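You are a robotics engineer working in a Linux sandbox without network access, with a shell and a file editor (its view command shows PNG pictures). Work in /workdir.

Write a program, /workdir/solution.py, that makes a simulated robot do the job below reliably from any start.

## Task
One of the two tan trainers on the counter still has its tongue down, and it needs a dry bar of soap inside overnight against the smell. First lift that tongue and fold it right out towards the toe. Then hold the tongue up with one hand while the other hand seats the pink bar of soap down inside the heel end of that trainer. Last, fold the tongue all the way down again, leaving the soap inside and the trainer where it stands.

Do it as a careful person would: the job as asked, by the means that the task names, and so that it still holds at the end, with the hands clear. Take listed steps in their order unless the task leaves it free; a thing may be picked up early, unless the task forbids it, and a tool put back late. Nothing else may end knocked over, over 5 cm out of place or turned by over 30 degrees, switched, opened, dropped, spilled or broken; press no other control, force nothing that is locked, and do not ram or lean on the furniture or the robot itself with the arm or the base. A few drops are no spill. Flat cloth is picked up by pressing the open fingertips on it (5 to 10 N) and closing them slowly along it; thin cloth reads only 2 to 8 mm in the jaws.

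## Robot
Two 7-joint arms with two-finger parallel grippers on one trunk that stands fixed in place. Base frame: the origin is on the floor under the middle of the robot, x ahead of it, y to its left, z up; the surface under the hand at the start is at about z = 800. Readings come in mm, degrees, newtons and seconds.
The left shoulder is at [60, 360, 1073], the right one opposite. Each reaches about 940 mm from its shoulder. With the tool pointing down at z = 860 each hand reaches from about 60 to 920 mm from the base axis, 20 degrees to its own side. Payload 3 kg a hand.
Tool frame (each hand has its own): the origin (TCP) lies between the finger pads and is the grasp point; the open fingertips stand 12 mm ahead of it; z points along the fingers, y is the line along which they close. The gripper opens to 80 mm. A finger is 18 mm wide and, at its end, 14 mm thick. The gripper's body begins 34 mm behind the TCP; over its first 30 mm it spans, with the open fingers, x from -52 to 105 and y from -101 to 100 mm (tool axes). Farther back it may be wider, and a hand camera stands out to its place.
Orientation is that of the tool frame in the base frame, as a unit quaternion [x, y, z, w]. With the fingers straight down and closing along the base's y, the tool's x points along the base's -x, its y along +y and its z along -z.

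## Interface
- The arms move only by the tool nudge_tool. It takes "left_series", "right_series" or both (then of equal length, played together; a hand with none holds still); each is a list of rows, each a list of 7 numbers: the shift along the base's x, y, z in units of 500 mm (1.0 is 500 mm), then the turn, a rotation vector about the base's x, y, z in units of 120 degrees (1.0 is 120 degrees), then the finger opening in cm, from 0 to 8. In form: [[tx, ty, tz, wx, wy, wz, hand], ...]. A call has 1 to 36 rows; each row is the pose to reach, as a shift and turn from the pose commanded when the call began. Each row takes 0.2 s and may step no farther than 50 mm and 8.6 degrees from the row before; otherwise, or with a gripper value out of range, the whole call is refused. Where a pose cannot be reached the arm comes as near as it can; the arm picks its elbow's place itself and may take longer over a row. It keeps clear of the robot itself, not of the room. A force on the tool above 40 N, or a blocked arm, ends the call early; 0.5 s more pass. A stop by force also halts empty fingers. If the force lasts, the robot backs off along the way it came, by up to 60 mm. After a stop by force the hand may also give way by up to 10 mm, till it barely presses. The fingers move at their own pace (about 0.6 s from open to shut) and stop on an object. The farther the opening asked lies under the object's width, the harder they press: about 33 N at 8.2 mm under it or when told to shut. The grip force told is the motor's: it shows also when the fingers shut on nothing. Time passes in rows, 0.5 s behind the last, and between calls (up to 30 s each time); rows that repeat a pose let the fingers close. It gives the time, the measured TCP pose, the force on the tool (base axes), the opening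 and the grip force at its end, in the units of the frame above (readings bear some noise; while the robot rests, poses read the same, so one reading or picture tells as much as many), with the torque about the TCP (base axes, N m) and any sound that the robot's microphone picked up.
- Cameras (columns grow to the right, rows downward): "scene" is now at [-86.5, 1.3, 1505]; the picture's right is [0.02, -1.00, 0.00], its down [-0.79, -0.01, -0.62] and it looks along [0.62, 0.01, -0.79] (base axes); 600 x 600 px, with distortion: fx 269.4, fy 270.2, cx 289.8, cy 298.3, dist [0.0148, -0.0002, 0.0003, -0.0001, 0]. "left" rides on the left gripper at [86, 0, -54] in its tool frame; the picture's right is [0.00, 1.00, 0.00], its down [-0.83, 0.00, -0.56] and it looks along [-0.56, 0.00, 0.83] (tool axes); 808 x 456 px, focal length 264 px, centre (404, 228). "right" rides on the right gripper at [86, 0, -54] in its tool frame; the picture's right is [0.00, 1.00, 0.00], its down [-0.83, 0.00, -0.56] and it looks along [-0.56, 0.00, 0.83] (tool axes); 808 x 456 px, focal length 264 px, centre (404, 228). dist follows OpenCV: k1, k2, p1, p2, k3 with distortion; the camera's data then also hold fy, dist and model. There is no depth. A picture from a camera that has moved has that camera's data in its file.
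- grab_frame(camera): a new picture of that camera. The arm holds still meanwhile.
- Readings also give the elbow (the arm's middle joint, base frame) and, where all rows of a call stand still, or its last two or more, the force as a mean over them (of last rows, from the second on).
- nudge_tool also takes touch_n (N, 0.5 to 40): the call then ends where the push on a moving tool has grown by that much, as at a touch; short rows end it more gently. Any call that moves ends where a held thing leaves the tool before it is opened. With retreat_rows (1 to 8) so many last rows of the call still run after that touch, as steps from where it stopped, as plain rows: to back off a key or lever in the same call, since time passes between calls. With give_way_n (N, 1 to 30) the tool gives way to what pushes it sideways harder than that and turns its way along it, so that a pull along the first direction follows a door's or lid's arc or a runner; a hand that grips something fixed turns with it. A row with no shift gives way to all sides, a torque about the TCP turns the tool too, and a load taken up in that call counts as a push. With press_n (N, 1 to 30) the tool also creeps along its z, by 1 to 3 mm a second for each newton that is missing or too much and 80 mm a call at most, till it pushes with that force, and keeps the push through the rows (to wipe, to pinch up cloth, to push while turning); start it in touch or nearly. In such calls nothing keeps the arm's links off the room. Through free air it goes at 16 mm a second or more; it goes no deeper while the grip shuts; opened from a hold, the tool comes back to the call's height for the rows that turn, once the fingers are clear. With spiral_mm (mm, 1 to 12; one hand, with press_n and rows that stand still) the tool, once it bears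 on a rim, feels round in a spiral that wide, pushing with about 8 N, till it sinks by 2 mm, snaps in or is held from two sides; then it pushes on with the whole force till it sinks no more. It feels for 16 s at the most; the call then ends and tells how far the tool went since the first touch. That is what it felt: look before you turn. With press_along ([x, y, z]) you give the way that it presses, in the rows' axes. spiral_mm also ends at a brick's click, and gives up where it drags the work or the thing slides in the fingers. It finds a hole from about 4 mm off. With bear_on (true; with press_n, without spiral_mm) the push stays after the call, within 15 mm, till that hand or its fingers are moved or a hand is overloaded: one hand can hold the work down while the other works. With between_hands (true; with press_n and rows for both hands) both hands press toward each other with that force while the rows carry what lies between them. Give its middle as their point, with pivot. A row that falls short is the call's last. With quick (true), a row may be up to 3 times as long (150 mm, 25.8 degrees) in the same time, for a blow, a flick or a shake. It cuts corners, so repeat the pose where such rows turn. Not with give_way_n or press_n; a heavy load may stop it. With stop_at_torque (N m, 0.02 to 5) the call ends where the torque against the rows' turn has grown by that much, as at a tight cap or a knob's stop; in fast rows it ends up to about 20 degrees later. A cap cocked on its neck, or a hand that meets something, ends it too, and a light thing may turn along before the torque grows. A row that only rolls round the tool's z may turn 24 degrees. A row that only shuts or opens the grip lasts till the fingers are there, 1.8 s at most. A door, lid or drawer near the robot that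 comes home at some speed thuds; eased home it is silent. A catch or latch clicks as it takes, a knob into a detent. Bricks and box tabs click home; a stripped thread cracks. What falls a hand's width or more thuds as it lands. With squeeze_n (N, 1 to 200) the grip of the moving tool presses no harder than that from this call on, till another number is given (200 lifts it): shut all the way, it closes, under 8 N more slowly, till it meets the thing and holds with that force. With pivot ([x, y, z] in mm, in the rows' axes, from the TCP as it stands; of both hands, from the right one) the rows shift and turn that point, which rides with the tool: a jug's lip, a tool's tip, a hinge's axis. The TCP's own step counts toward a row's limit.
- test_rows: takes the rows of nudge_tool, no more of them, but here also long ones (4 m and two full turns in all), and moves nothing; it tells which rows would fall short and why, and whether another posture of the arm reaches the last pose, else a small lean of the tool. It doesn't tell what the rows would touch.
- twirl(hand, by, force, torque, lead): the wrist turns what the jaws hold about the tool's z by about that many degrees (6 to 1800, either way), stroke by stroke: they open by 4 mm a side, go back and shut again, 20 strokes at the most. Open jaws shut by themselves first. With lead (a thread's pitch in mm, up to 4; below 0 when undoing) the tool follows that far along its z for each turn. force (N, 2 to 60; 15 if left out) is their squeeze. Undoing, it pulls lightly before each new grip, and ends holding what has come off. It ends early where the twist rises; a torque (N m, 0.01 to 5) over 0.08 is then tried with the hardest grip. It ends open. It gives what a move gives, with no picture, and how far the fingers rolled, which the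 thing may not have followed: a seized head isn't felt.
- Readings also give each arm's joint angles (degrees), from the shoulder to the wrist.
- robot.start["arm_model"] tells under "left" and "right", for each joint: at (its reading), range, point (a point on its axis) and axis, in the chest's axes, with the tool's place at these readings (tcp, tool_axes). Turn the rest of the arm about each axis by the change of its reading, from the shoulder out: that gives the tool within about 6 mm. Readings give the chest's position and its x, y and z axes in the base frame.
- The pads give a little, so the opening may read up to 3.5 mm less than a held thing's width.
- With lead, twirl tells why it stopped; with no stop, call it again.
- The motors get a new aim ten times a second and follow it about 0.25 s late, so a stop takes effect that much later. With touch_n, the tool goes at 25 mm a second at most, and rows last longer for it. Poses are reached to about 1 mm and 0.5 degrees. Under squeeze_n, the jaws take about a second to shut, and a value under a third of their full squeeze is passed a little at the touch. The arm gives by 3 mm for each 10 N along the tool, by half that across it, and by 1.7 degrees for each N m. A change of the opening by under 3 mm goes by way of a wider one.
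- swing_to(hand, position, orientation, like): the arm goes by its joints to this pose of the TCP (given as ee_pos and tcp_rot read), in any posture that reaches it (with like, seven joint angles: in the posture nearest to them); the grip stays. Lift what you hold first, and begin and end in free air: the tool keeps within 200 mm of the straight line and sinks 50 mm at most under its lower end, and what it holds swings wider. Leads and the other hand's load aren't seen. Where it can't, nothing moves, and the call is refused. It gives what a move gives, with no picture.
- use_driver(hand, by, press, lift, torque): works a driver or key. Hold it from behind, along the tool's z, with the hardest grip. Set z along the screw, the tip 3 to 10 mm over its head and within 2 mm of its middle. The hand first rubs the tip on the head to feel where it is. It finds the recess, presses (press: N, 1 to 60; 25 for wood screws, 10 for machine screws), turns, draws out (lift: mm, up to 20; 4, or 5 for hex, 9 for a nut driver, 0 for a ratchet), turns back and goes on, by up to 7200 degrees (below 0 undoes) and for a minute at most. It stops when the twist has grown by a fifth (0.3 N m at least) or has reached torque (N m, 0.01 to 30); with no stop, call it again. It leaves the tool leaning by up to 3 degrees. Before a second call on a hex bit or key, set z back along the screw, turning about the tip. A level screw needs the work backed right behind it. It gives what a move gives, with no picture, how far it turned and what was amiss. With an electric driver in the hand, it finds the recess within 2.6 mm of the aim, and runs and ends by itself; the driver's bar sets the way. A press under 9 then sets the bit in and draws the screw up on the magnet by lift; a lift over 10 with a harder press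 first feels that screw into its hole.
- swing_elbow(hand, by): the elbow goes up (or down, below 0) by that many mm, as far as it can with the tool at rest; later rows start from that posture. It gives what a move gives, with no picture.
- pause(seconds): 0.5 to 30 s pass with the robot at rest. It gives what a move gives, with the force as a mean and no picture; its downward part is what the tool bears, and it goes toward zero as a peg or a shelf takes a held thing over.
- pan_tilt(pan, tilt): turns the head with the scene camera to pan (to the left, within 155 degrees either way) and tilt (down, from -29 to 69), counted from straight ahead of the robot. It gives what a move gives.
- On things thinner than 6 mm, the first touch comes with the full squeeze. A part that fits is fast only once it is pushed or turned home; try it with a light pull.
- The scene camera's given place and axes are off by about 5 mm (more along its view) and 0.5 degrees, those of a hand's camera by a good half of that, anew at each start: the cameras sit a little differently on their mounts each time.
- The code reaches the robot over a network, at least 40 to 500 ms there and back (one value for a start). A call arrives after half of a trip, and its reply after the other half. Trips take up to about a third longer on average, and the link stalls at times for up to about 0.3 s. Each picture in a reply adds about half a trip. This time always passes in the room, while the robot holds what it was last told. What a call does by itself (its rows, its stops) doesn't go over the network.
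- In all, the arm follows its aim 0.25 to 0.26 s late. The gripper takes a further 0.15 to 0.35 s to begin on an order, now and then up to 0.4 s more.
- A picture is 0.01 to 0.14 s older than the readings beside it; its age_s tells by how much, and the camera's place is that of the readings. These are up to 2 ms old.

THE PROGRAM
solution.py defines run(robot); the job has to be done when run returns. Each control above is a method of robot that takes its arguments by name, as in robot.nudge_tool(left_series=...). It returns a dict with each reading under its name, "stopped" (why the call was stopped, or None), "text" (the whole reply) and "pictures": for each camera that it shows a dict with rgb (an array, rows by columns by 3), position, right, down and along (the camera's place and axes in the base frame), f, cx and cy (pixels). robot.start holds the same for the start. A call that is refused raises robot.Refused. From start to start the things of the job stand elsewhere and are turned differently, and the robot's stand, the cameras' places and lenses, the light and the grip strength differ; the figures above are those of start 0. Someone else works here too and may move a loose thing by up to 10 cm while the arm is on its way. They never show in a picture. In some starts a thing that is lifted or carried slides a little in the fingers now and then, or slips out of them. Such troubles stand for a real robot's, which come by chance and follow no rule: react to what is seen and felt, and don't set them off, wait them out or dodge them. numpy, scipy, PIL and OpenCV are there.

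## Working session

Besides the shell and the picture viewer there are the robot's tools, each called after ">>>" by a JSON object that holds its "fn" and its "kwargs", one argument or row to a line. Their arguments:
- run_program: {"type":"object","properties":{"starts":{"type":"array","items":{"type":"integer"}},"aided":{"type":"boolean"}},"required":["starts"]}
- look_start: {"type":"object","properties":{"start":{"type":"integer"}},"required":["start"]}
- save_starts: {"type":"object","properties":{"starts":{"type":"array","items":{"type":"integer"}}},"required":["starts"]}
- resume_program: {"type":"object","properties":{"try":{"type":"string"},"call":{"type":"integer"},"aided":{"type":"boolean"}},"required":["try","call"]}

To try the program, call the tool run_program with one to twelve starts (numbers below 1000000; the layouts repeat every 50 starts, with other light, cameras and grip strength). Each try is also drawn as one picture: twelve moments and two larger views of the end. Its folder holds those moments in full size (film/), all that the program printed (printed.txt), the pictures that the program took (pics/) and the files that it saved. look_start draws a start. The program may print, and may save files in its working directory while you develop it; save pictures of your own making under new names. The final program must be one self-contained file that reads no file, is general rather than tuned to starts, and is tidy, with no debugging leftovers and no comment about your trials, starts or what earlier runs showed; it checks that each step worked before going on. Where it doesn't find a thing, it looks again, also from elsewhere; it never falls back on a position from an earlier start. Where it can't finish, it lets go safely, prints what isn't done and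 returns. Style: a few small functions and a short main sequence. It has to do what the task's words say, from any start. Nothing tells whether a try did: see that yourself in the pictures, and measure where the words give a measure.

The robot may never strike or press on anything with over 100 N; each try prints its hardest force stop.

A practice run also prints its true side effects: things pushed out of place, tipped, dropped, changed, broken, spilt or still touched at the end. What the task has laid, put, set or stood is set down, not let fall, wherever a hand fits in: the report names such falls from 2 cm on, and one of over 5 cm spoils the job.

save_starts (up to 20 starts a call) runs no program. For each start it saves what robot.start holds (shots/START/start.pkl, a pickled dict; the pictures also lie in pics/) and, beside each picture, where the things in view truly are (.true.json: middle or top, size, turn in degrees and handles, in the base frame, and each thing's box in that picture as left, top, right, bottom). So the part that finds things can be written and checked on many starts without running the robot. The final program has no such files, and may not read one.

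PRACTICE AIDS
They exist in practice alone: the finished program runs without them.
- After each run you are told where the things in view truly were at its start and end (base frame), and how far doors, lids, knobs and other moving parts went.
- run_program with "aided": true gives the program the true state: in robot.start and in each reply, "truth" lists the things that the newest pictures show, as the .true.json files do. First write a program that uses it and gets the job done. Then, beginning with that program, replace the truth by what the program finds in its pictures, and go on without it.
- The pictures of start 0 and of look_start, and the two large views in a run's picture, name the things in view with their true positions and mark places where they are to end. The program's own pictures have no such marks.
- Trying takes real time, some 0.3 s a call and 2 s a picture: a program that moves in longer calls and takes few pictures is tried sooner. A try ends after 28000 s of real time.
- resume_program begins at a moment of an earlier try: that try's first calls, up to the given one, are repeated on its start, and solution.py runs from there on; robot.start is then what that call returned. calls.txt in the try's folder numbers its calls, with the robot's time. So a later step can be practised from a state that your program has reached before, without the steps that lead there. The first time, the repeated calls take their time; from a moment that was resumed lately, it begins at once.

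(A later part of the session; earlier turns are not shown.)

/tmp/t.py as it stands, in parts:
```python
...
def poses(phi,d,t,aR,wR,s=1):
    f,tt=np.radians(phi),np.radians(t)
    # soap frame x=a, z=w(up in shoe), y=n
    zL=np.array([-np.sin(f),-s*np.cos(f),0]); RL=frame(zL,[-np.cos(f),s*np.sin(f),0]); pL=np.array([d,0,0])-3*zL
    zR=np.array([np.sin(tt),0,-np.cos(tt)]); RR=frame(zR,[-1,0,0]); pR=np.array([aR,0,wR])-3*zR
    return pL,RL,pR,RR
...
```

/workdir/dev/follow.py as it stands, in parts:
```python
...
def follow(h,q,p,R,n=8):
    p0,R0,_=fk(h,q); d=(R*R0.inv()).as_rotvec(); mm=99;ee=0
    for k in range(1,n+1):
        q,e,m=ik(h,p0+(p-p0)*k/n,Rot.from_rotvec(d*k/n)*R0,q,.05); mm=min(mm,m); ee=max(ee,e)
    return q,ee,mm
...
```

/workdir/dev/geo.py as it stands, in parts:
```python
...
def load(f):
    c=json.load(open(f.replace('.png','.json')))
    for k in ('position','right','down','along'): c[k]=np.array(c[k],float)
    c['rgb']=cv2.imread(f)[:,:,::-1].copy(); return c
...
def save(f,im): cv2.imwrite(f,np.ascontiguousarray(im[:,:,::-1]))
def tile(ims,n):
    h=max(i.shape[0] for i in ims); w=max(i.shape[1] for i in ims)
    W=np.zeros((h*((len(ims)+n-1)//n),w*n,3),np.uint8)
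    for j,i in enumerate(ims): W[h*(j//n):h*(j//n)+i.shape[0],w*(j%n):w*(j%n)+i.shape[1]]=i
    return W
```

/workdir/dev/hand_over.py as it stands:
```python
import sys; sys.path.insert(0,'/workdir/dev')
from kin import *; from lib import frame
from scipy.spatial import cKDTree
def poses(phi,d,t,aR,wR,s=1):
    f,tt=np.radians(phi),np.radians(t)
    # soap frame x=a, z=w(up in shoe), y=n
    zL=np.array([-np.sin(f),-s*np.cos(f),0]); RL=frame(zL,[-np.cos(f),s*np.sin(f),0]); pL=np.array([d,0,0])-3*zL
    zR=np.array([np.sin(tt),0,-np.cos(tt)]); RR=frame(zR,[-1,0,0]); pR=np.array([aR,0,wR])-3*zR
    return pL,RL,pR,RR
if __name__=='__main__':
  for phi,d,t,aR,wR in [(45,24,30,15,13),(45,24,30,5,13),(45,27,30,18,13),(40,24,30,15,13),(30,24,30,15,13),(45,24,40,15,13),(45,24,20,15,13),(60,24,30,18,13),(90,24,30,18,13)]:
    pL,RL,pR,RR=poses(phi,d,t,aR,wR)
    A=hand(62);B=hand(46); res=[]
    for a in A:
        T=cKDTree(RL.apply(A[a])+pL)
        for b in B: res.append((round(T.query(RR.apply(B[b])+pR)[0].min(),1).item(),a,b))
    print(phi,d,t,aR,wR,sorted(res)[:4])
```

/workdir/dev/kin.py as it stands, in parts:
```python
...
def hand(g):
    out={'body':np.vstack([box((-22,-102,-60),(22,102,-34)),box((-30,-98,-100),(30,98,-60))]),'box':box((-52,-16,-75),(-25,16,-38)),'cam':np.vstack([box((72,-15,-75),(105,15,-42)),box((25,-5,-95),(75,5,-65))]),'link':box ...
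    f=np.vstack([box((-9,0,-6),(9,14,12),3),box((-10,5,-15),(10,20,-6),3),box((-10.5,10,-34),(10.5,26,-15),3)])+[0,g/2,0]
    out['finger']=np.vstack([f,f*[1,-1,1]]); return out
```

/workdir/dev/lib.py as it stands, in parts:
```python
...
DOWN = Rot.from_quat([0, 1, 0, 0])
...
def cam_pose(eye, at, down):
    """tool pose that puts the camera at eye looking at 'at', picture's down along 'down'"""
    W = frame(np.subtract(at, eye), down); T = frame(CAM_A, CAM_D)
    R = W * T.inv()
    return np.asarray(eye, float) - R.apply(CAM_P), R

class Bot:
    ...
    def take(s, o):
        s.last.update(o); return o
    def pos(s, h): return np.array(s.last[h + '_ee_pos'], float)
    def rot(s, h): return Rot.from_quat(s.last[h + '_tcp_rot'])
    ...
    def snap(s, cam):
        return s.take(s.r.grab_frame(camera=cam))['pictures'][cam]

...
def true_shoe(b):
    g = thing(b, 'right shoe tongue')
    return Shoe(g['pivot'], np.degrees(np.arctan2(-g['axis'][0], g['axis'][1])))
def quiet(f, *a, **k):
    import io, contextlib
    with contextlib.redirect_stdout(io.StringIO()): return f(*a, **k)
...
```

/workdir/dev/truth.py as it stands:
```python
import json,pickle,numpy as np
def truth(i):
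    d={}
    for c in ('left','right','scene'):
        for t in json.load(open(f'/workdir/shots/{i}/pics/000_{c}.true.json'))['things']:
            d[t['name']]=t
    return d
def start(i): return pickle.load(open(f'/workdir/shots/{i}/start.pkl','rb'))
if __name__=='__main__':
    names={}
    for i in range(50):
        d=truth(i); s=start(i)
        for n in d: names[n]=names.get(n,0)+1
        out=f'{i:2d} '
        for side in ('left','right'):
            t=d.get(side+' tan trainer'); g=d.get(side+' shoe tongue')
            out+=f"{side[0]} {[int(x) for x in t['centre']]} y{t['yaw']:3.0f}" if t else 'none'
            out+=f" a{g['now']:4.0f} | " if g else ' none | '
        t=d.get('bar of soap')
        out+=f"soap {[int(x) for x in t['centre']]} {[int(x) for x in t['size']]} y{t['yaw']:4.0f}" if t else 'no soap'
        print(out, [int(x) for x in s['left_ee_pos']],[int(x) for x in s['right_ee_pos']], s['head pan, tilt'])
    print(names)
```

```bash
cd /workdir; cat > dev/ho2.py <<'E'
import sys; sys.path.insert(0,'/workdir/dev')
from follow import *
def clear(*g):
    pL,RL,pR,RR=poses(*g)
    A=hand(62);B=hand(46); res=[]
    for a in A:
        T=cKDTree(RL.apply(A[a])+pL)
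        for b in B: res.append((round(T.query(RR.apply(B[b])+pR)[0].min(),1).item(),a,b))
    return sorted(res)[:4]
for g in [(45,24,30,15,13),(0,27,36,0,13),(10,27,36,0,13),(15,26,36,0,13),(20,26,36,0,13),(25,26,30,0,13),(25,26,36,0,13),(10,27,40,-3,13),(15,26,40,-3,13),(15,26,45,0,13),(0,26,45,-3,13)]: print(g,clear(*g))
pL,RL,pR,RR=poses(15,26,38,0,13)
for c in ([340,-20,980],[400,-20,1000]):
  for psi in (-10,10,30):
   for pit in (0,20):
    for rho in (35,50):
     W=Rot.from_euler('z',psi,degrees=True)*Rot.from_euler('y',-pit,degrees=True)*Rot.from_euler('x',rho,degrees=True)
     out=f'{c} psi{psi} pit{pit} rho{rho}'
     for h,p,R,q in (('left',pL,RL,qL),('right',pR,RR,qR)):
        x,e,m=follow(h,q,W.apply(p)+c,W*R,5)
        pts=fk(h,x)[2]
        out+=f' | {x.round().astype(int).tolist()} e{e:.0f} m{m:.0f} wr{pts[4].round().astype(int).tolist()}'
     print(out)
E
time python3 dev/ho2.py
```

```text
(45, 24, 30, 15, 13) [(7.8, 'finger', 'body'), (8.7, 'body', 'finger'), (10.9, 'finger', 'box'), (13.1, 'finger', 'finger')]
(0, 27, 36, 0, 13) [(0.4, 'body', 'finger'), (2.1, 'link', 'body'), (2.3, 'body', 'body'), (15.3, 'finger', 'box')]
(10, 27, 36, 0, 13) [(3.4, 'body', 'finger'), (12.5, 'body', 'body'), (13.6, 'link', 'body'), (15.0, 'cam', 'body')]
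(15, 26, 36, 0, 13) [(4.9, 'body', 'finger'), (15.0, 'cam', 'body'), (17.4, 'body', 'body'), (17.9, 'finger', 'box')]
(20, 26, 36, 0, 13) [(7.6, 'body', 'finger'), (15.0, 'cam', 'body'), (19.1, 'finger', 'box'), (20.3, 'cam', 'finger')]
(25, 26, 30, 0, 13) [(11.1, 'body', 'finger'), (15.7, 'finger', 'box'), (17.5, 'finger', 'body'), (19.0, 'cam', 'body')]
(25, 26, 36, 0, 13) [(10.9, 'body', 'finger'), (15.0, 'cam', 'body'), (20.2, 'finger', 'box'), (21.1, 'finger', 'body')]
(10, 27, 40, -3, 13) [(4.3, 'body', 'finger'), (12.2, 'cam', 'body'), (15.7, 'cam', 'finger'), (16.5, 'link', 'body')]
(15, 26, 40, -3, 13) [(6.7, 'body', 'finger'), (12.2, 'cam', 'body'), (16.7, 'cam', 'finger'), (22.8, 'finger', 'box')]
(15, 26, 45, 0, 13) [(4.8, 'body', 'finger'), (8.6, 'cam', 'body'), (16.9, 'cam', 'finger'), (21.3, 'finger', 'finger')]
(0, 26, 45, -3, 13) [(0.9, 'body', 'finger'), (3.5, 'link', 'body'), (8.7, 'cam', 'body'), (9.7, 'body', 'body')]
[340, -20, 980] psi-10 pit0 rho35 | [24, 0, 12, 140, 72, 60, -33] e0 m33 wr[376, 131, 1146] | [-3, -24, 73, 169, 38, -21, 59] e0 m5 wr[151, -137, 1060]
[340, -20, 980] psi-10 pit0 rho50 | [25, -2, 16, 139, 57, 53, -15] e0 m34 wr[360, 105, 1167] | [-14, -34, 75, 174, 1, -33, 101] e21 m0 wr[183, -186, 1056]
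[340, -20, 980] psi-10 pit20 rho35 | [31, -7, 11, 146, 81, 47, -50] e0 m27 wr[328, 124, 1158] | [-21, -44, 101, 170, 40, -31, 71] e0 m2 wr[144, -149, 1008]
[340, -20, 980] psi-10 pit20 rho50 | [32, -9, 15, 146, 66, 35, -29] e0 m26 wr[298, 99, 1168] | [-17, -67, 97, 174, 10, -33, 119] e33 m0 wr[162, -179, 1029]
[340, -20, 980] psi10 pit0 rho35 | [28, -7, 13, 149, 92, 46, -32] e0 m25 wr[321, 134, 1145] | [59, -11, -3, 172, 15, -32, 42] e0 m1 wr[184, -177, 1060]
[340, -20, 980] psi10 pit0 rho50 | [27, -8, 17, 147, 71, 40, -8] e0 m27 wr[313, 112, 1161] | [5, -30, 53, 160, 150, 26, -70] e0 m14 wr[202, -115, 1147]
[340, -20, 980] psi10 pit20 rho35 | [34, -11, 14, 151, 103, 30, -50] e0 m21 wr[279, 111, 1158] | [-11, -38, 74, 174, 0, -33, 76] e56 m0 wr[177, -183, 1064]
[340, -20, 980] psi10 pit20 rho50 | [35, -11, 18, 150, 78, 19, -19] e0 m21 wr[255, 89, 1159] | [-9, -89, 97, 168, 164, 47, -27] e17 m0 wr[137, -126, 1042]
[340, -20, 980] psi30 pit0 rho35 | [30, -12, 19, 153, 117, 31, -36] e0 m19 wr[274, 117, 1149] | [29, -20, 26, 157, 121, 18, -75] e0 m15 wr[225, -115, 1163]
[340, -20, 980] psi30 pit0 rho50 | [30, -11, 21, 151, 88, 24, -3] e0 m21 wr[265, 101, 1155] | [32, -20, 15, 160, 123, 33, -76] e0 m14 wr[249, -155, 1151]
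[340, -20, 980] psi30 pit20 rho35 | [23, -13, 32, 149, 133, 16, -59] e0 m18 wr[248, 80, 1166] | [15, -26, 38, 163, 154, 35, -111] e0 m10 wr[216, -145, 1141]
[340, -20, 980] psi30 pit20 rho50 | [35, -10, 26, 151, 89, 2, -8] e0 m17 wr[216, 65, 1148] | [30, -20, 14, 166, 143, 48, -108] e0 m8 wr[244, -186, 1121]
[400, -20, 1000] psi-10 pit0 rho35 | [19, 5, 12, 131, 66, 64, -29] e0 m41 wr[433, 135, 1163] | [-9, -18, 68, 163, 33, -21, 51] e0 m11 wr[205, -126, 1079]
[400, -20, 1000] psi-10 pit0 rho50 | [20, 3, 15, 129, 51, 58, -13] e0 m43 wr[420, 108, 1185] | [-21, -22, 70, 167, 1, -33, 86] e21 m0 wr[231, -175, 1068]
[400, -20, 1000] psi-10 pit20 rho35 | [25, -2, 10, 138, 74, 50, -46] e0 m35 wr[385, 127, 1174] | [-32, -49, 91, 167, 9, -33, 88] e1 m0 wr[216, -162, 1045]
[400, -20, 1000] psi-10 pit20 rho50 | [26, -4, 14, 138, 59, 39, -27] e0 m35 wr[358, 102, 1186] | [-28, -61, 89, 168, 0, -33, 114] e53 m0 wr[210, -162, 1057]
[400, -20, 1000] psi10 pit0 rho35 | [23, -2, 12, 141, 83, 49, -27] e0 m33 wr[377, 138, 1161] | [-14, -30, 67, 150, 123, 17, -52] e0 m18 wr[235, -76, 1159]
[400, -20, 1000] psi10 pit0 rho50 | [23, -3, 15, 138, 63, 44, -5] e0 m36 wr[372, 116, 1178] | [13, -18, 34, 152, 144, 21, -79] e0 m20 wr[273, -117, 1175]
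[400, -20, 1000] psi10 pit20 rho35 | [30, -7, 12, 144, 92, 33, -44] e0 m28 wr[334, 115, 1172] | [-9, -19, 57, 167, 0, -33, 53] e56 m0 wr[231, -175, 1079]
[400, -20, 1000] psi10 pit20 rho50 | [30, -7, 16, 144, 67, 24, -15] e0 m29 wr[313, 94, 1175] | [-19, -41, 71, 160, 164, 45, -83] e1 m0 wr[227, -128, 1120]
[400, -20, 1000] psi30 pit0 rho35 | [27, -7, 15, 146, 106, 32, -29] e0 m26 wr[326, 120, 1163] | [33, -15, 15, 151, 107, 18, -69] e0 m23 wr[279, -118, 1178]
[400, -20, 1000] psi30 pit0 rho50 | [26, -7, 18, 144, 77, 28, 3] e0 m29 wr[322, 106, 1170] | [30, -15, 10, 153, 112, 34, -70] e0 m21 wr[303, -157, 1166]
[400, -20, 1000] psi30 pit20 rho35 | [29, -8, 20, 143, 119, 16, -51] e0 m24 wr[299, 82, 1179] | [21, -17, 22, 155, 144, 32, -113] e0 m19 wr[279, -146, 1163]
[400, -20, 1000] psi30 pit20 rho50 | [32, -8, 20, 147, 71, 7, 3] e0 m24 wr[272, 77, 1159] | [28, -14, 8, 158, 134, 47, -104] e0 m16 wr[298, -185, 1139]
real	0m27.940s
user	0m27.329s
sys	0m0.395s
```

```bash
cd /workdir; cat > dev/cam1.py <<'E'
import sys; sys.path.insert(0,'/workdir/dev')
from geo import *; from truth import *
np.set_printoptions(suppress=True,linewidth=200,precision=3)
ims=[]
for i in range(8):
    s=start(i)
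    for h in ('left','right'):
        c=s['pictures'][h]; R=Rot.from_quat(s[h+'_tcp_rot']).inv()
        print(i,h,R.apply(np.array(c['position'])-s[h+'_ee_pos']),R.apply(c['along']),R.apply(c['right']),c['f'],c['cx'],c['cy'],c.get('dist'),s[h+'_gripper_width'])
        ims.append(cv2.resize(c['rgb'][270:456,120:690],None,fx=.7,fy=.7,interpolation=cv2.INTER_AREA))
print(list(c))
save('dev/m.png',tile(ims,4))
E
python3 dev/cam1.py
```

```text
0 left [ 87.6   0.6 -52.2] [-0.563  0.     0.826] [-0.     1.    -0.001] 264.5 404.0 228.0 None 79.9
0 right [ 85.5   0.2 -55.2] [-0.563  0.     0.827] [-0.  1. -0.] 264.5 404.0 228.0 None 79.9
1 left [ 87.8   0.3 -52.3] [-0.563  0.001  0.827] [-0.     1.    -0.001] 264.5 404.0 228.0 None 80.0
1 right [ 85.8   0.3 -55. ] [-0.563  0.001  0.827] [-0.     1.    -0.001] 264.5 404.0 228.0 None 79.9
2 left [ 84.6   0.9 -52.2] [-0.562  0.001  0.827] [ 0.001  1.    -0.001] 264.5 404.0 228.0 None 80.0
2 right [ 86.2  -0.8 -55.2] [-0.562  0.001  0.827] [ 0.001  1.    -0.001] 264.5 404.0 228.0 None 80.2
3 left [ 87.3  -0.6 -52.8] [-0.562 -0.001  0.827] [0.    1.    0.002] 264.5 404.0 228.0 None 79.7
3 right [ 86.2   0.6 -55.1] [-0.562 -0.001  0.827] [0.001 1.    0.002] 264.5 404.0 228.0 None 80.1
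4 left [ 85.    0.3 -52.6] [-0.563 -0.001  0.827] [0.001 1.    0.002] 264.5 404.0 228.0 None 80.1
4 right [ 86.5  -0.7 -55. ] [-0.563 -0.001  0.827] [0.001 1.    0.002] 264.5 404.0 228.0 None 80.1
5 left [ 86.497  -1.473 -52.3  ] [-0.562  0.     0.827] [0.001 1.    0.   ] 264.5 404.0 228.0 None 79.9
5 right [ 86.5   0.4 -54.9] [-0.562 -0.     0.827] [-0.001  1.    -0.   ] 264.5 404.0 228.0 None 79.8
6 left [ 85.5   1.5 -51.9] [-0.563 -0.     0.827] [-0.001  1.    -0.   ] 264.5 404.0 228.0 None 80.3
6 right [ 85.7  -0.6 -55.2] [-0.563 -0.     0.827] [-0.001  1.    -0.   ] 264.5 404.0 228.0 None 79.7
7 left [ 85.6   1.1 -52.6] [-0.561 -0.001  0.828] [-0.001  1.     0.001] 264.5 404.0 228.0 None 80.0
7 right [ 86.   -0.4 -55.1] [-0.561 -0.001  0.828] [-0.001  1.     0.001] 264.5 404.0 228.0 None 80.1
['position', 'right', 'down', 'along', 'f', 'cx', 'cy', 'age_s', 'rgb']
```

View /workdir/dev/m.png

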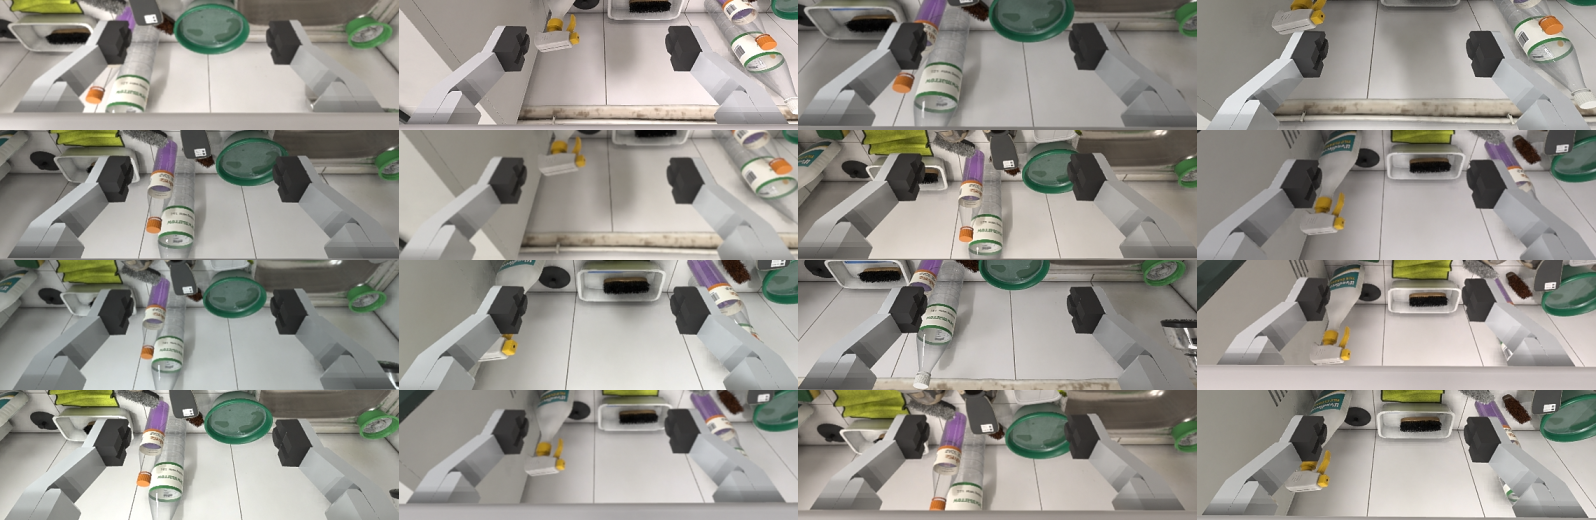

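```bash
cd /workdir; cat > dev/e20.py <<'E'
import json
def run(robot):
    b = Bot(robot)
    S = true_shoe(b); log = {'pivot': S.o.tolist()}
    robot.pan_tilt(pan=0, tilt=50)
    quiet(b.go, 'right', ([380, -380, 1150], DOWN)); quiet(b.go, 'left', ([380, 420, 1150], DOWN)); b.snap('scene')
    for h, away in (('left', [380, 420, 1150]), ('right', [380, -380, 1150])):
        for eye, at in (((-190, 0, 1130), (-110, 0, 900)), ((-190, 0, 1040), (-120, 0, 900)), ((-230, 60, 1040), (-120, 0, 900)), ((-230, -60, 1040), (-120, 0, 900))):
            p, R = cam_pose(S.at(*eye), S.at(*at), S.R.apply([1, 0, 0]))
            quiet(b.go, h, (p, R)); b.take(robot.pause(seconds=.5)); b.snap(h)
            print(h, eye, np.round(b.pos(h) - p, 1), b.last[h + '_joint angles'])
        quiet(b.go, h, (b.pos(h), b.rot(h), 30)); b.take(robot.pause(seconds=1)); b.snap(h); print(b.last[h + '_gripper_width'])
        quiet(b.go, h, (away, DOWN, 80))
E
cat dev/lib.py dev/e20.py > solution.py
```

```text
(no output)
```

>>> {"fn": "run_program", "kwargs": {
  "starts": [0,1],
  "aided": true
}}

```text
start 0: the program ran to its end; ended at 46 s after 36 calls; force stops 0; side effects: none; picture: runs/024_start0/film.png
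truly, at the start (base frame, mm): right shoe tongue middle [652.0, 64.0, 904.0], turned to -0.0 degrees (shut 0.0, open 160.0); bar of soap middle [370.0, -86.0, 815.0], turned -7.0 degrees; inside of the right trainer top [645.0, 61.0, 836.0], turned 8.0 degrees; tile cleaner bottle trigger middle [847.0, -306.0, 1025.0], turned to -0.0 degrees (shut 0.0, open 20.0); toothbrush middle [688.0, 338.0, 863.0], turned 51.0 degrees; clear plastic box middle [697.0, 336.0, 830.0], turned -78.0 degrees; left tan trainer middle [661.0, 192.0, 861.0], turned 10.0 degrees; left shoe tongue middle [786.0, 214.0, 892.0], turned to 159.7 degrees (shut 0.0, open 160.0); clear lid middle [696.0, 341.0, 802.0], turned -78.0 degrees; spray head middle [819.0, 633.0, 1105.0], turned to 0.0 degrees (shut -25.0, open 30.0); dial middle [720.0, -350.0, 848.0], turned to 0.0 degrees (shut 0.0, open 355.0); dryer door middle [596.0, -606.0, 1022.0], turned to 0.0 degrees (shut 0.0, open 115.0); tile cleaner bottle middle [860.0, -340.0, 935.0], turned -70.0 degrees; bottle cap middle [904.0, 126.0, 1028.0], turned -140.0 degrees; right tan trainer middle [644.0, 63.0, 861.0], turned 8.0 degrees; sponge middle [750.0, -265.0, 816.0]
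truly, at the end (base frame, mm): right shoe tongue middle [652.0, 64.0, 904.0], turned to -0.0 degrees (shut 0.0, open 160.0); bar of soap middle [370.0, -86.0, 815.0], turned -7.0 degrees; inside of the right trainer top [645.0, 61.0, 836.0], turned 8.0 degrees; dryer door middle [596.0, -606.0, 1022.0], turned to 0.0 degrees (shut 0.0, open 115.0); shoelace middle [582.0, -336.0, 802.0]; toothbrush middle [688.0, 338.0, 863.0], turned 51.0 degrees; shoelace middle [583.0, -191.0, 802.0]
truly, parts that move: right shoe tongue turns from 0 (shut) to 160 (open) degrees: -0 at the start, -0 to -0 on the way, -0 at the end; tile cleaner bottle trigger turns from 0 (shut) to 20 (open) degrees: -0 at the start, -0 to -0 on the way, -0 at the end; left shoe tongue turns from 0 (shut) to 160 (open) degrees: 159.7 at the start, 159.7 to 159.7 on the way, 159.7 at the end; spray head turns from -25 (shut) to 30 (open) degrees: 0 at the start, 0 to 0 on the way, 0 at the end; dial turns from 0 (shut) to 355 (open) degrees: 0 at the start, 0 to 0 on the way, 0 at the end; dryer door turns from 0 (shut) to 115 (open) degrees: 0 at the start, 0 to 0 on the way, 0 at the end
left (-190, 0, 1130) [-0.1  0.4  3. ] [12.4, 19.9, 17.1, 92.8, 3.6, 80.4, 36.2]
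left (-190, 0, 1040) [-1.1 -1.1 -2.3] [14.1, 21.7, 15.8, 103.8, -1.3, 61.5, 37.8]
left (-230, 60, 1040) [ 0.6 -0.7  0.5] [4.7, 4.8, 20.9, 129.4, 29.0, 35.3, 11.7]
left (-230, -60, 1040) [0.3 0.6 0.7] [25.8, 26.8, 15.8, 92.4, -23.8, 79.7, 56.7]
30.4
right (-190, 0, 1130) [ 1.  -1.9 -0.9] [22.8, 34.5, 18.8, 71.4, -2.6, 88.4, 32.0]
right (-190, 0, 1040) [-1.8  1.3  0.2] [23.5, 33.8, 17.3, 84.8, -6.0, 69.6, 33.1]
right (-230, 60, 1040) [-0.2  0.4 -1.3] [38.9, 36.0, 11.5, 77.8, -25.2, 82.2, 47.4]
right (-230, -60, 1040) [ 1.9  1.3 -0.7] [9.3, 17.2, 24.6, 113.6, 19.9, 41.5, 10.5]
29.8

start 1: the program ran to its end; ended at 54 s after 36 calls; force stops 0; side effects: none; picture: runs/024_start1/film.png
truly, at the start (base frame, mm): right shoe tongue middle [602.0, 64.0, 904.0], turned to -0.0 degrees (shut 0.0, open 160.0); bar of soap middle [340.0, -127.0, 815.0], turned -151.0 degrees; inside of the right trainer top [595.0, 61.0, 836.0], turned 8.0 degrees; tile cleaner bottle trigger middle [797.0, -306.0, 1025.0], turned to -0.0 degrees (shut 0.0, open 20.0); toothbrush middle [638.0, 338.0, 863.0], turned 51.0 degrees; left shoe tongue middle [736.0, 214.0, 892.0], turned to 159.7 degrees (shut 0.0, open 160.0); clear plastic box middle [647.0, 336.0, 830.0], turned -78.0 degrees; left tan trainer middle [611.0, 192.0, 861.0], turned 10.0 degrees; bottle cap middle [854.0, 126.0, 1028.0], turned -140.0 degrees; clear lid middle [646.0, 341.0, 802.0], turned -78.0 degrees; bottle cap middle [942.0, 167.0, 1118.0], turned -125.0 degrees; right tan trainer middle [594.0, 63.0, 861.0], turned 8.0 degrees; spray head middle [769.0, 633.0, 1105.0], turned to 0.0 degrees (shut -25.0, open 30.0); tile cleaner bottle middle [810.0, -340.0, 935.0], turned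 -70.0 degrees; shoe soap bottle middle [854.0, 126.0, 916.0], turned -140.0 degrees; dial middle [670.0, -350.0, 848.0], turned to 0.0 degrees (shut 0.0, open 355.0)
truly, at the end (base frame, mm): right shoe tongue middle [602.0, 64.0, 904.0], turned to -0.0 degrees (shut 0.0, open 160.0); bar of soap middle [340.0, -127.0, 815.0], turned -151.0 degrees; inside of the right trainer top [595.0, 61.0, 836.0], turned 8.0 degrees; dryer door middle [546.0, -606.0, 1022.0], turned to 0.0 degrees (shut 0.0, open 115.0); shoelace middle [532.0, -336.0, 802.0]; toothbrush middle [638.0, 338.0, 863.0], turned 51.0 degrees; dial middle [670.0, -350.0, 848.0], turned to 0.0 degrees (shut 0.0, open 355.0); shoelace middle [533.0, -191.0, 802.0]; clear plastic box middle [647.0, 336.0, 830.0], turned -78.0 degrees; kitchen timer middle [670.0, -350.0, 817.0], turned -100.0 degrees; tile cleaner bottle trigger middle [797.0, -306.0, 1025.0], turned to -0.0 degrees (shut 0.0, open 20.0); clear lid middle [646.0, 341.0, 802.0], turned -78.0 degrees; spray head middle [769.0, 633.0, 1105.0], turned to 0.0 degrees (shut -25.0, open 30.0); left tan trainer middle [611.0, 192.0, 861.0], turned 10.0 degrees
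truly, parts that move: right shoe tongue turns from 0 (shut) to 160 (open) degrees: -0 at the start, -0 to -0 on the way, -0 at the end; tile cleaner bottle trigger turns from 0 (shut) to 20 (open) degrees: -0 at the start, -0 to -0 on the way, -0 at the end; left shoe tongue turns from 0 (shut) to 160 (open) degrees: 159.7 at the start, 159.7 to 159.7 on the way, 159.7 at the end; spray head turns from -25 (shut) to 30 (open) degrees: 0 at the start, 0 to 0 on the way, 0 at the end; dial turns from 0 (shut) to 355 (open) degrees: 0 at the start, 0 to 0 on the way, 0 at the end; dryer door turns from 0 (shut) to 115 (open) degrees: 0 at the start, 0 to 0 on the way, 0 at the end
left (-190, 0, 1130) [-1.6  1.7  1.8] [12.9, 11.4, 17.5, 104.8, 6.3, 76.4, 36.5]
left (-190, 0, 1040) [ 1.5  2.5 -1. ] [14.4, 14.6, 16.6, 113.9, 0.9, 58.3, 38.5]
left (-230, 60, 1040) [ 1.1 -0.1 -1.1] [9.6, -2.3, 18.5, 138.1, 34.5, 33.5, 9.2]
left (-230, -60, 1040) [-2.1 -0.3  1.4] [23.1, 20.4, 21.2, 102.4, -23.4, 77.8, 61.2]
29.4
right (-190, 0, 1130) [ 1.8 -2.3  1.5] [23.8, 25.4, 18.2, 85.0, 0.3, 83.4, 33.1]
right (-190, 0, 1040) [-3.2  2.5 -0.3] [25.0, 26.3, 17.1, 96.7, -3.3, 64.9, 34.4]
right (-230, 60, 1040) [ 2.  -0.2  1.6] [40.1, 29.4, 12.6, 88.0, -24.6, 79.7, 51.7]
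right (-230, -60, 1040) [-1.3 -1.5  0.7] [14.4, 9.2, 21.5, 123.5, 27.0, 38.8, 7.4]
30.2
```

```bash
cd /workdir; ls runs/024_start0/pics/*.png | xargs -n1 basename | tr '\n' ' '; python3 - <<'E'
import sys,glob; sys.path.insert(0,'dev')
from geo import *
a=sorted(glob.glob('runs/024_start0/pics/*.png'))[3:]; b=sorted(glob.glob('runs/024_start1/pics/*.png'))[3:]
fs=[a[1],a[2],b[6],b[7],a[3],b[10]]
save('dev/m.png',tile([load(f)['rgb'] for f in fs],2)); print(fs)
save('dev/m0.png',tile([cv2.resize(load(f)['rgb'][200:450,130:430],None,fx=2.6,fy=2.6,interpolation=cv2.INTER_CUBIC) for f in (a[0],b[0])],2))
E
```

```text
000_left.png 000_right.png 000_scene.png 005_scene.png 008_left.png 012_left.png 015_left.png 019_left.png 022_left.png 028_right.png 031_right.png 035_right.png 038_right.png 042_right.png ['runs/024_start0/pics/008_left.png', 'runs/024_start0/pics/012_left.png', 'runs/024_start1/pics/028_right.png', 'runs/024_start1/pics/031_right.png', 'runs/024_start0/pics/015_left.png', 'runs/024_start1/pics/043_right.png']
```

View /workdir/dev/m.png

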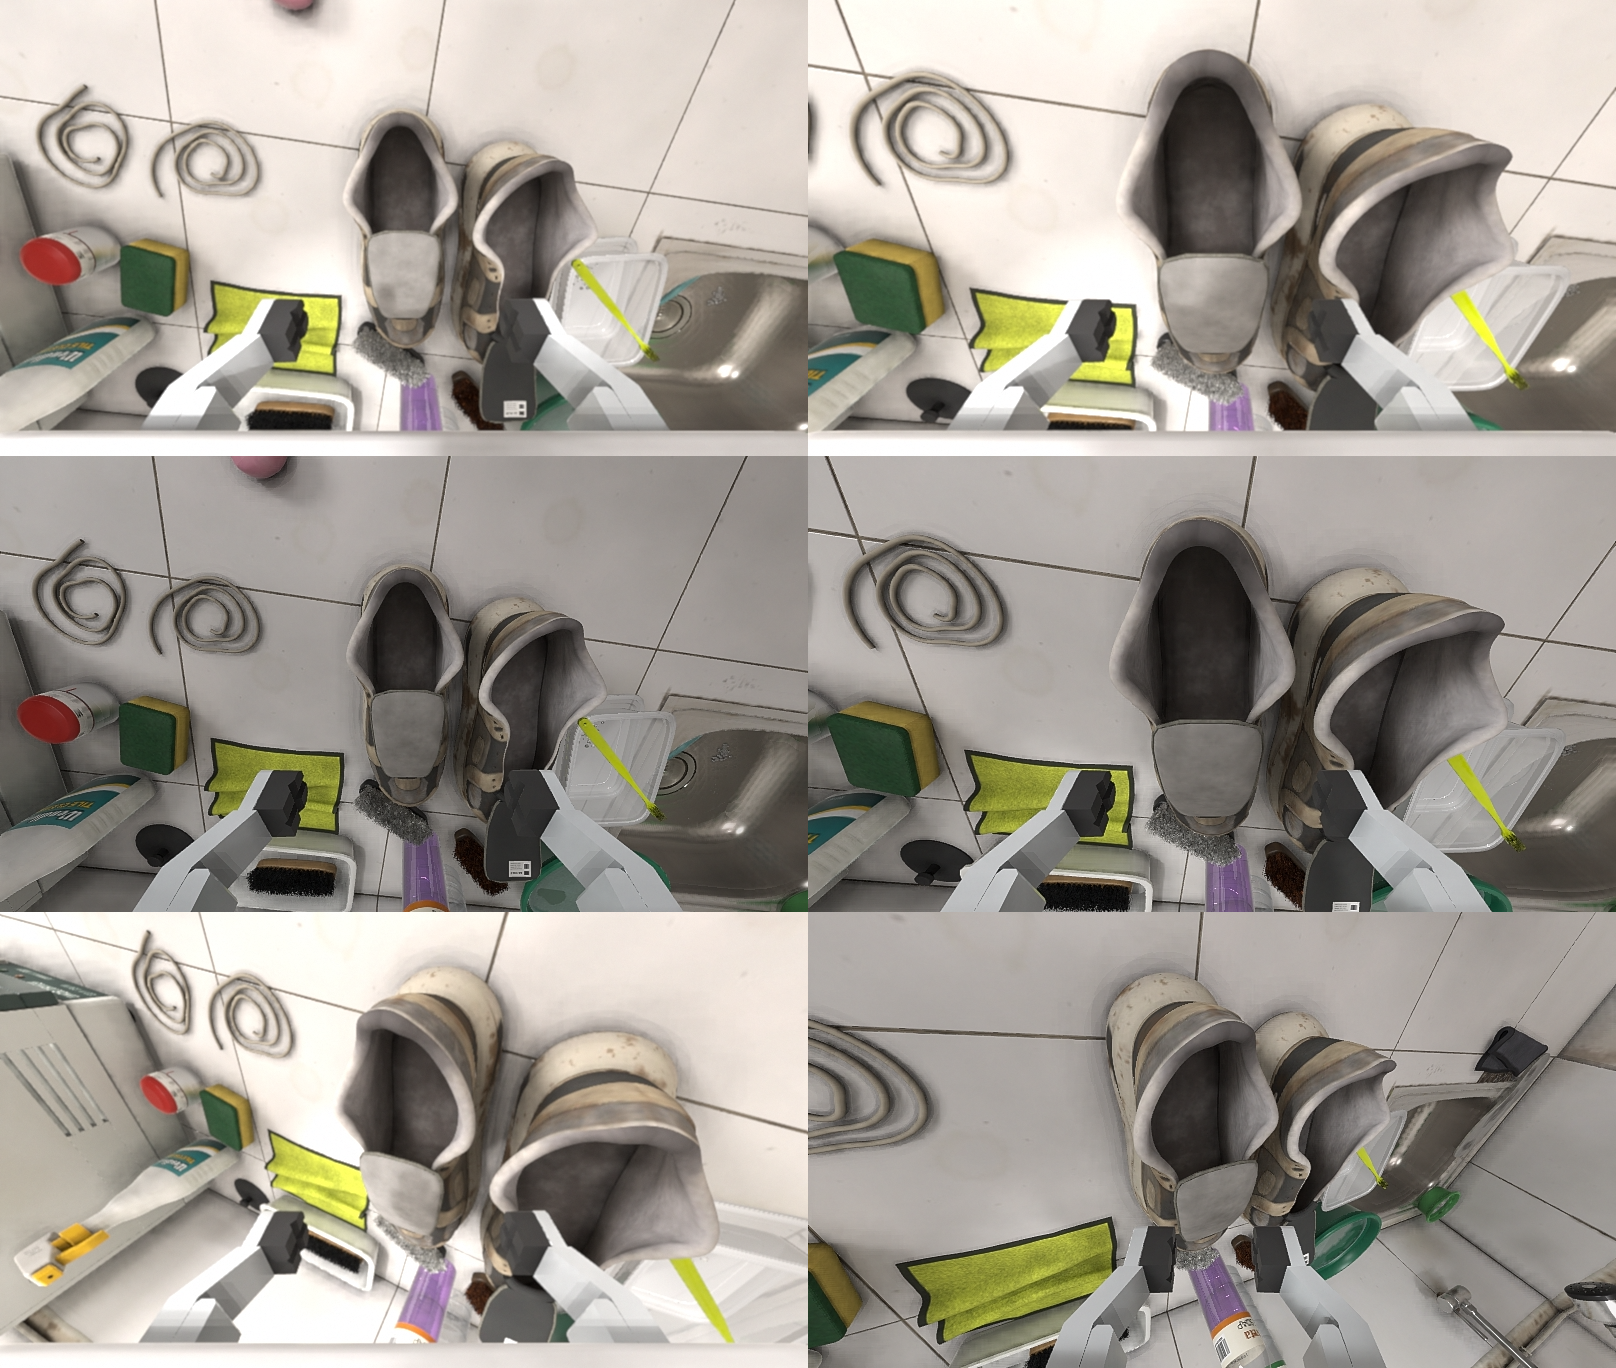

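View /workdir/dev/m0.png

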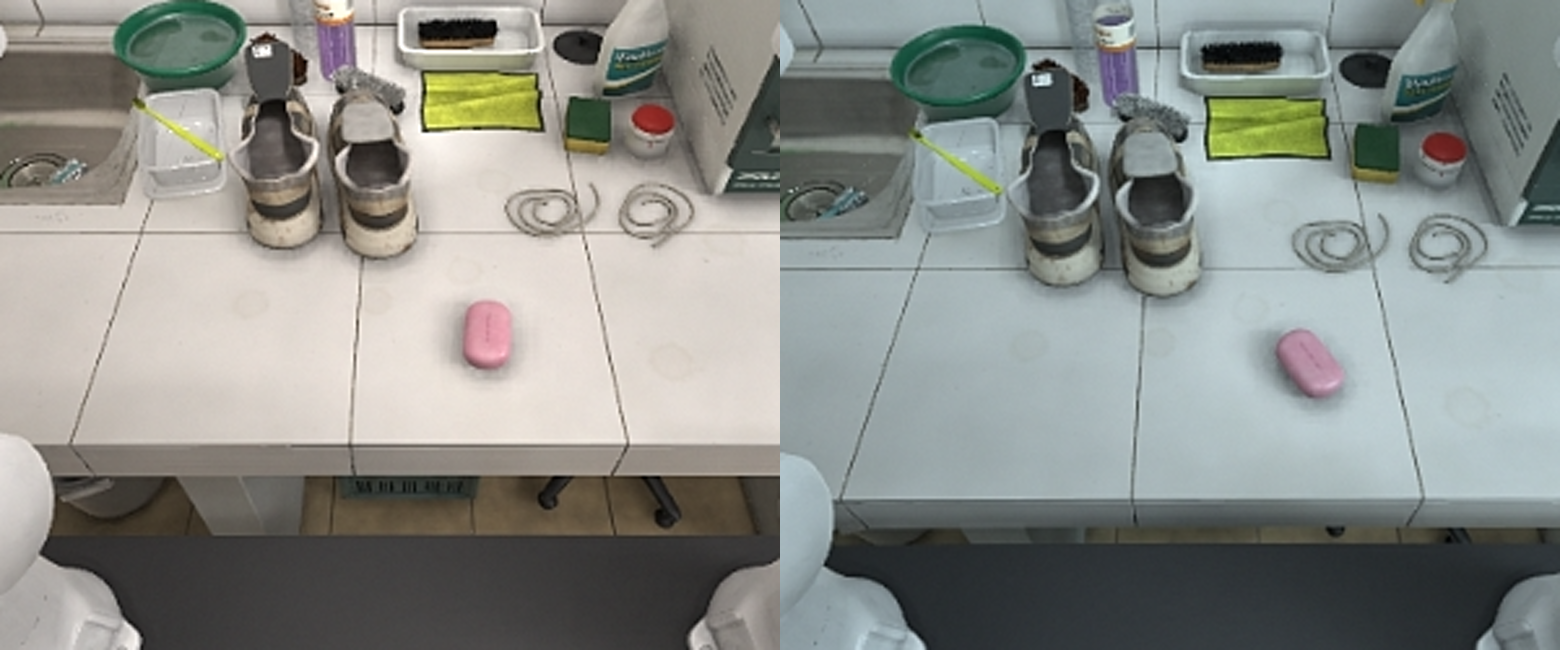

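```bash
cd /workdir
python3 - <<'E'
import sys,glob; sys.path.insert(0,'dev')
from geo import *
def crop(f,x0,y0):
    im=load(f)['rgb'][y0:y0+100,x0:x0+100]; im=np.clip(255*(im/255.)**.6,0,255).astype(np.uint8)
    im=cv2.resize(im,None,fx=8,fy=8,interpolation=cv2.INTER_CUBIC)
    for k in range(0,100,10):
        cv2.line(im,(k*8+4,0),(k*8+4,799),(255,0,0),1); cv2.line(im,(0,k*8+4),(799,k*8+4),(255,0,0),1)
        cv2.putText(im,str(x0+k),(k*8+6,14),0,.45,(0,0,255),1); cv2.putText(im,str(y0+k),(2,k*8+20),0,.45,(0,0,255),1)
    return im
f='runs/024_start1/pics/031_right.png'
save('dev/m.png',tile([crop('shots/1/pics/000_right.png',230,300),crop('shots/1/pics/000_right.png',480,300)],2))
E
```

```text
(no output)
```

View /workdir/dev/m.png

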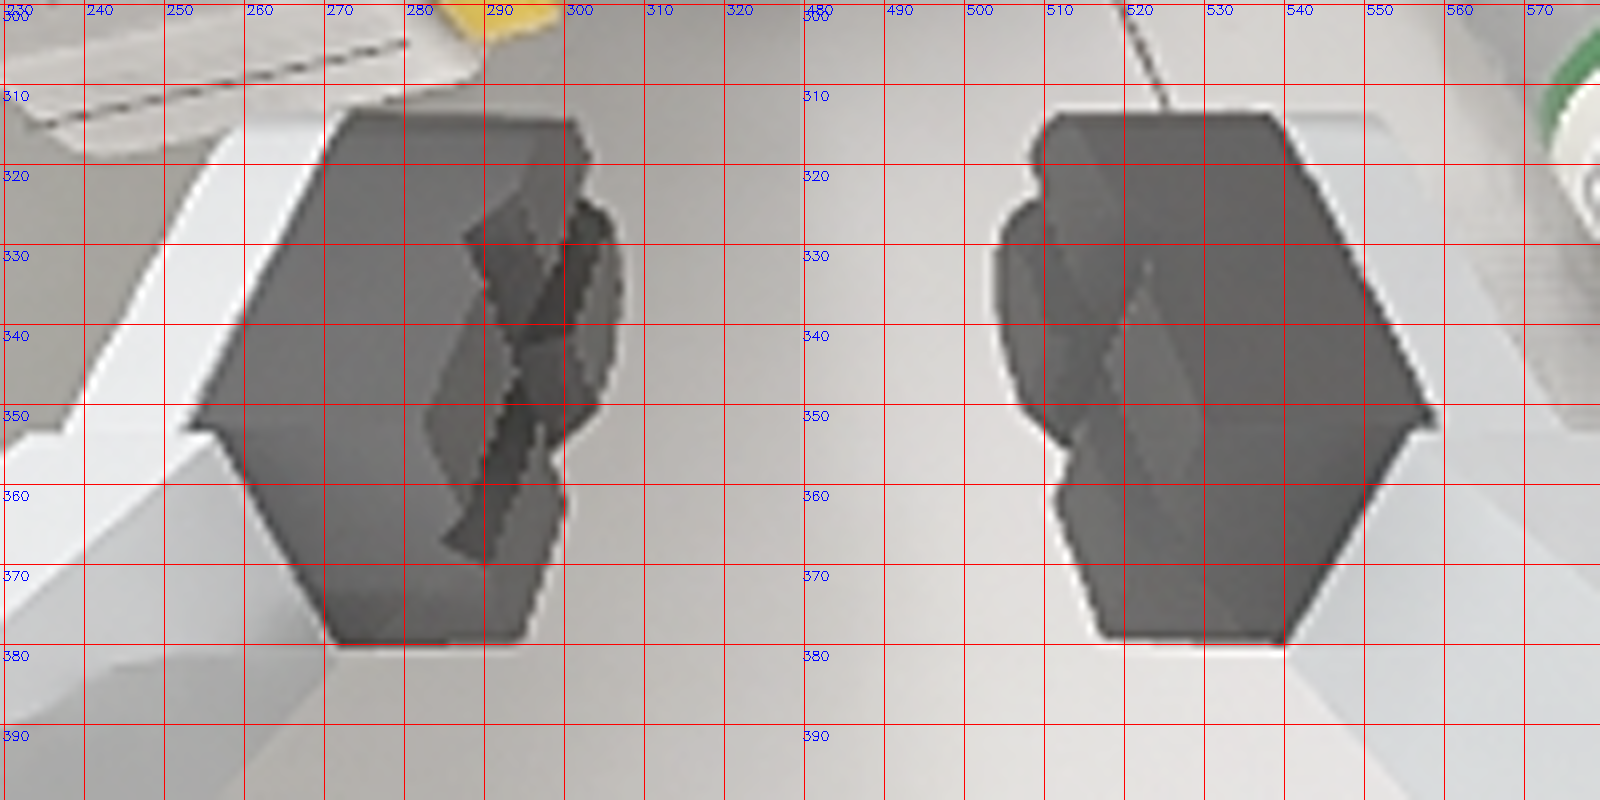

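```bash
cd /workdir; mkdir -p src; cat > src/a_geometry.py <<'E'
"""Fold a trainer's tongue out, seat the bar of soap in its heel and fold the tongue back.

The trainer's collar is too narrow for fingers that hold the bar across its width. So the left
hand picks the bar up and passes it to the right hand, which takes it across its thickness,
stands it on edge on the footbed and tips it flat there. Lengths are in mm, angles in degrees.
"""
import itertools

import cv2
import numpy as np
from scipy.optimize import least_squares
from scipy.spatial.transform import Rotation


class Failed(Exception):
    """A step did not work and cannot be made to."""


# ---------------------------------------------------------------- geometry

class Pose:
    """A place and a rotation. Poses chain with *, and calling one maps points."""

    def __init__(self, place=(0, 0, 0), rotation=None):
        self.place = np.array(place, float)
        self.rotation = Rotation.identity() if rotation is None else rotation

    def __mul__(self, other):
        return Pose(self(other.place), self.rotation * other.rotation)

    def __call__(self, points):
        return np.asarray(points, float) @ self.rotation.as_matrix().T + self.place

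    def inverse(self):
        return Pose(-self.rotation.inv().apply(self.place), self.rotation.inv())

    def raised(self, height):
        return Pose(self.place + (0, 0, height), self.rotation)


def at(x, y, z):
    return Pose((x, y, z))


def turn(axes, *angles):
    return Pose(rotation=Rotation.from_euler(axes, angles if len(axes) > 1 else angles[0], degrees=True))


def tool(x, y, z, tilt=0, roll=0):
    """A hand pointing down, its top leaning back by tilt and to the right by roll."""
    return at(x, y, z) * turn('XY', roll, 180 - tilt)


def standing(x, y, yaw):
    return at(x, y, 0) * turn('z', yaw)


def stood(points, stands):
    """The points as they lie for each (x, y, yaw) of stands."""
    x, y, yaw = np.asarray(stands, float).T[..., None]
    cos, sin = np.cos(np.radians(yaw)), np.sin(np.radians(yaw))
    u, v, z = points.T
    return np.stack([x + cos * u - sin * v, y + sin * u + cos * v, z + 0 * x], axis=-1)


def grid(*axes):
    return np.array(list(itertools.product(*axes)), float)


E
cat > dev/pads.py <<'E'
import sys; sys.path.insert(0,'/workdir/dev'); sys.path.insert(0,'/workdir/src')
from a_geometry import *
from truth import start
import geo
np.set_printoptions(suppress=True,linewidth=200,precision=2)
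class Picture:
    def __init__(self, data, frame=Pose()):
        self.rgb = data['rgb'].astype(np.float32)
        axes = np.column_stack([data['right'], data['down'], data['along']])
        self.camera = frame * Pose(data['position'], Rotation.from_matrix(axes))
        self.focal = np.array([data['f'], data.get('fy') or data['f']]); self.centre = np.array([data['cx'], data['cy']])
        grey = self.rgb.mean(axis=2); self.grey = grey / np.percentile(grey, 85)
    def project(self, points):
        local = self.camera.inverse()(points)
        return self.centre + self.focal * local[..., :2] / np.maximum(local[..., 2:], 1)
def sample(image, pixels):
    return cv2.remap(image, pixels.astype(np.float32), None, cv2.INTER_LINEAR, borderMode=cv2.BORDER_REPLICATE)
def edge_points(lines, spacing):
    P=[];T=[]
    for line in lines:
        line=np.array(line,float)
        for a,b in zip(line,line[1:]):
            n=max(1,round(np.linalg.norm(b-a)/spacing))
            for k in range(n): P.append(a+(b-a)*(k+.5)/n); T.append((b-a)/np.linalg.norm(b-a))
    P=np.array(P);T=np.array(T)
    return np.vstack([P,P*[1,-1,1]]), np.vstack([T,-T*[1,-1,1]])
def contrast(pic, P, Q, w):
    a=pic.project(P); d=pic.project(Q)-a; n=d[...,::-1]*[1,-1]/np.linalg.norm(d,axis=-1,keepdims=True)
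    g=cv2.GaussianBlur(pic.grey,(0,0),.7*w)
    return np.tanh(2*(sample(g,a+w*n)-sample(g,a-w*n)))
def pad(w,x=8.8,z0=-6,z1=12,yi=1.5,yo=10.5):
    h=w/2
    return [[(x,h+yi,z1),(x,h+yo,z1),(x,h+yo,z0),(-x,h+yo,z0),(-x,h+yi,z0)]]
def calib(pic,lines):
    P,T=edge_points(lines,1.5); best=np.zeros(3); A=pic.camera.rotation.as_matrix()
    for step,w in ((2,4),(1,2.5),(.4,1.5),(.15,1)):
        c=best+step*grid(*[range(-4,5)]*3)
        s=contrast(pic,P-c[:,None],P+T-c[:,None],w).mean(1); best=c[s.argmax()]
    return best,s.max()
def toolpose(s,h): return Pose(s[h+'_ee_pos'],Rotation.from_quat(s[h+'_tcp_rot']))
if __name__=='__main__':
    data=[]
    for i in range(50):
        s=start(i)
        for h in ('left','right'): data.append((i,h,Picture(s['pictures'][h],toolpose(s,h).inverse()),s[h+'_gripper_width']))
    for kw in ({},dict(yo=11.5,yi=2.5),dict(x=9.3),dict(z1=12.7),dict(z1=11.3),dict(x=8.3)):
        R=[np.r_[calib(p,pad(w,**kw))] for i,h,p,w in data[:20]]; print(kw,np.mean(R,0),np.mean(R,0)[3].round(4))
    R=np.array([np.r_[calib(p,pad(w)),p.camera.place] for i,h,p,w in data])
    for k in (0,1):
        r=R[k::2]; print('shift mean',r[:,:4].mean(0),'sd',r[:,:4].std(0),'given',r[:,4:].mean(0),r[:,4:].std(0),'true',(r[:,4:]+r[:,:3]).mean(0),(r[:,4:]+r[:,:3]).std(0), 'min score',r[:,3].min())
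    print(R[:12])
E
time python3 dev/pads.py
```

```text
{} [ 2.78 -0.01 -3.65  0.41] 0.4145
{'yo': 11.5, 'yi': 2.5} [ 4.23  0.   -4.75  0.41] 0.4053
{'x': 9.3} [ 3.29  0.   -3.64  0.48] 0.4843
{'z1': 12.7} [ 2.85  0.01 -3.6   0.41] 0.4106
{'z1': 11.3} [ 2.83  0.03 -3.57  0.42] 0.4212
{'x': 8.3} [ 2.05 -0.01 -3.81  0.4 ] 0.3956Traceback (most recent call last):
    return a.ndim
           ^^^^^^
AttributeError: 'tuple' object has no attribute 'ndim'

During handling of the above exception, another exception occurred:

Traceback (most recent call last):
  File "/workdir/dev/pads.py", line 48, in <module>
    R=np.array([np.r_[calib(p,pad(w)),p.camera.place] for i,h,p,w in data])
                ~~~~~^^^^^^^^^^^^^^^^^^^^^^^^^^^^^^^^
ValueError: setting an array element with a sequence. The requested array has an inhomogeneous shape after 1 dimensions. The detected shape was (2,) + inhomogeneous part.

real	0m24.241s
user	0m19.184s
sys	0m4.149s
```

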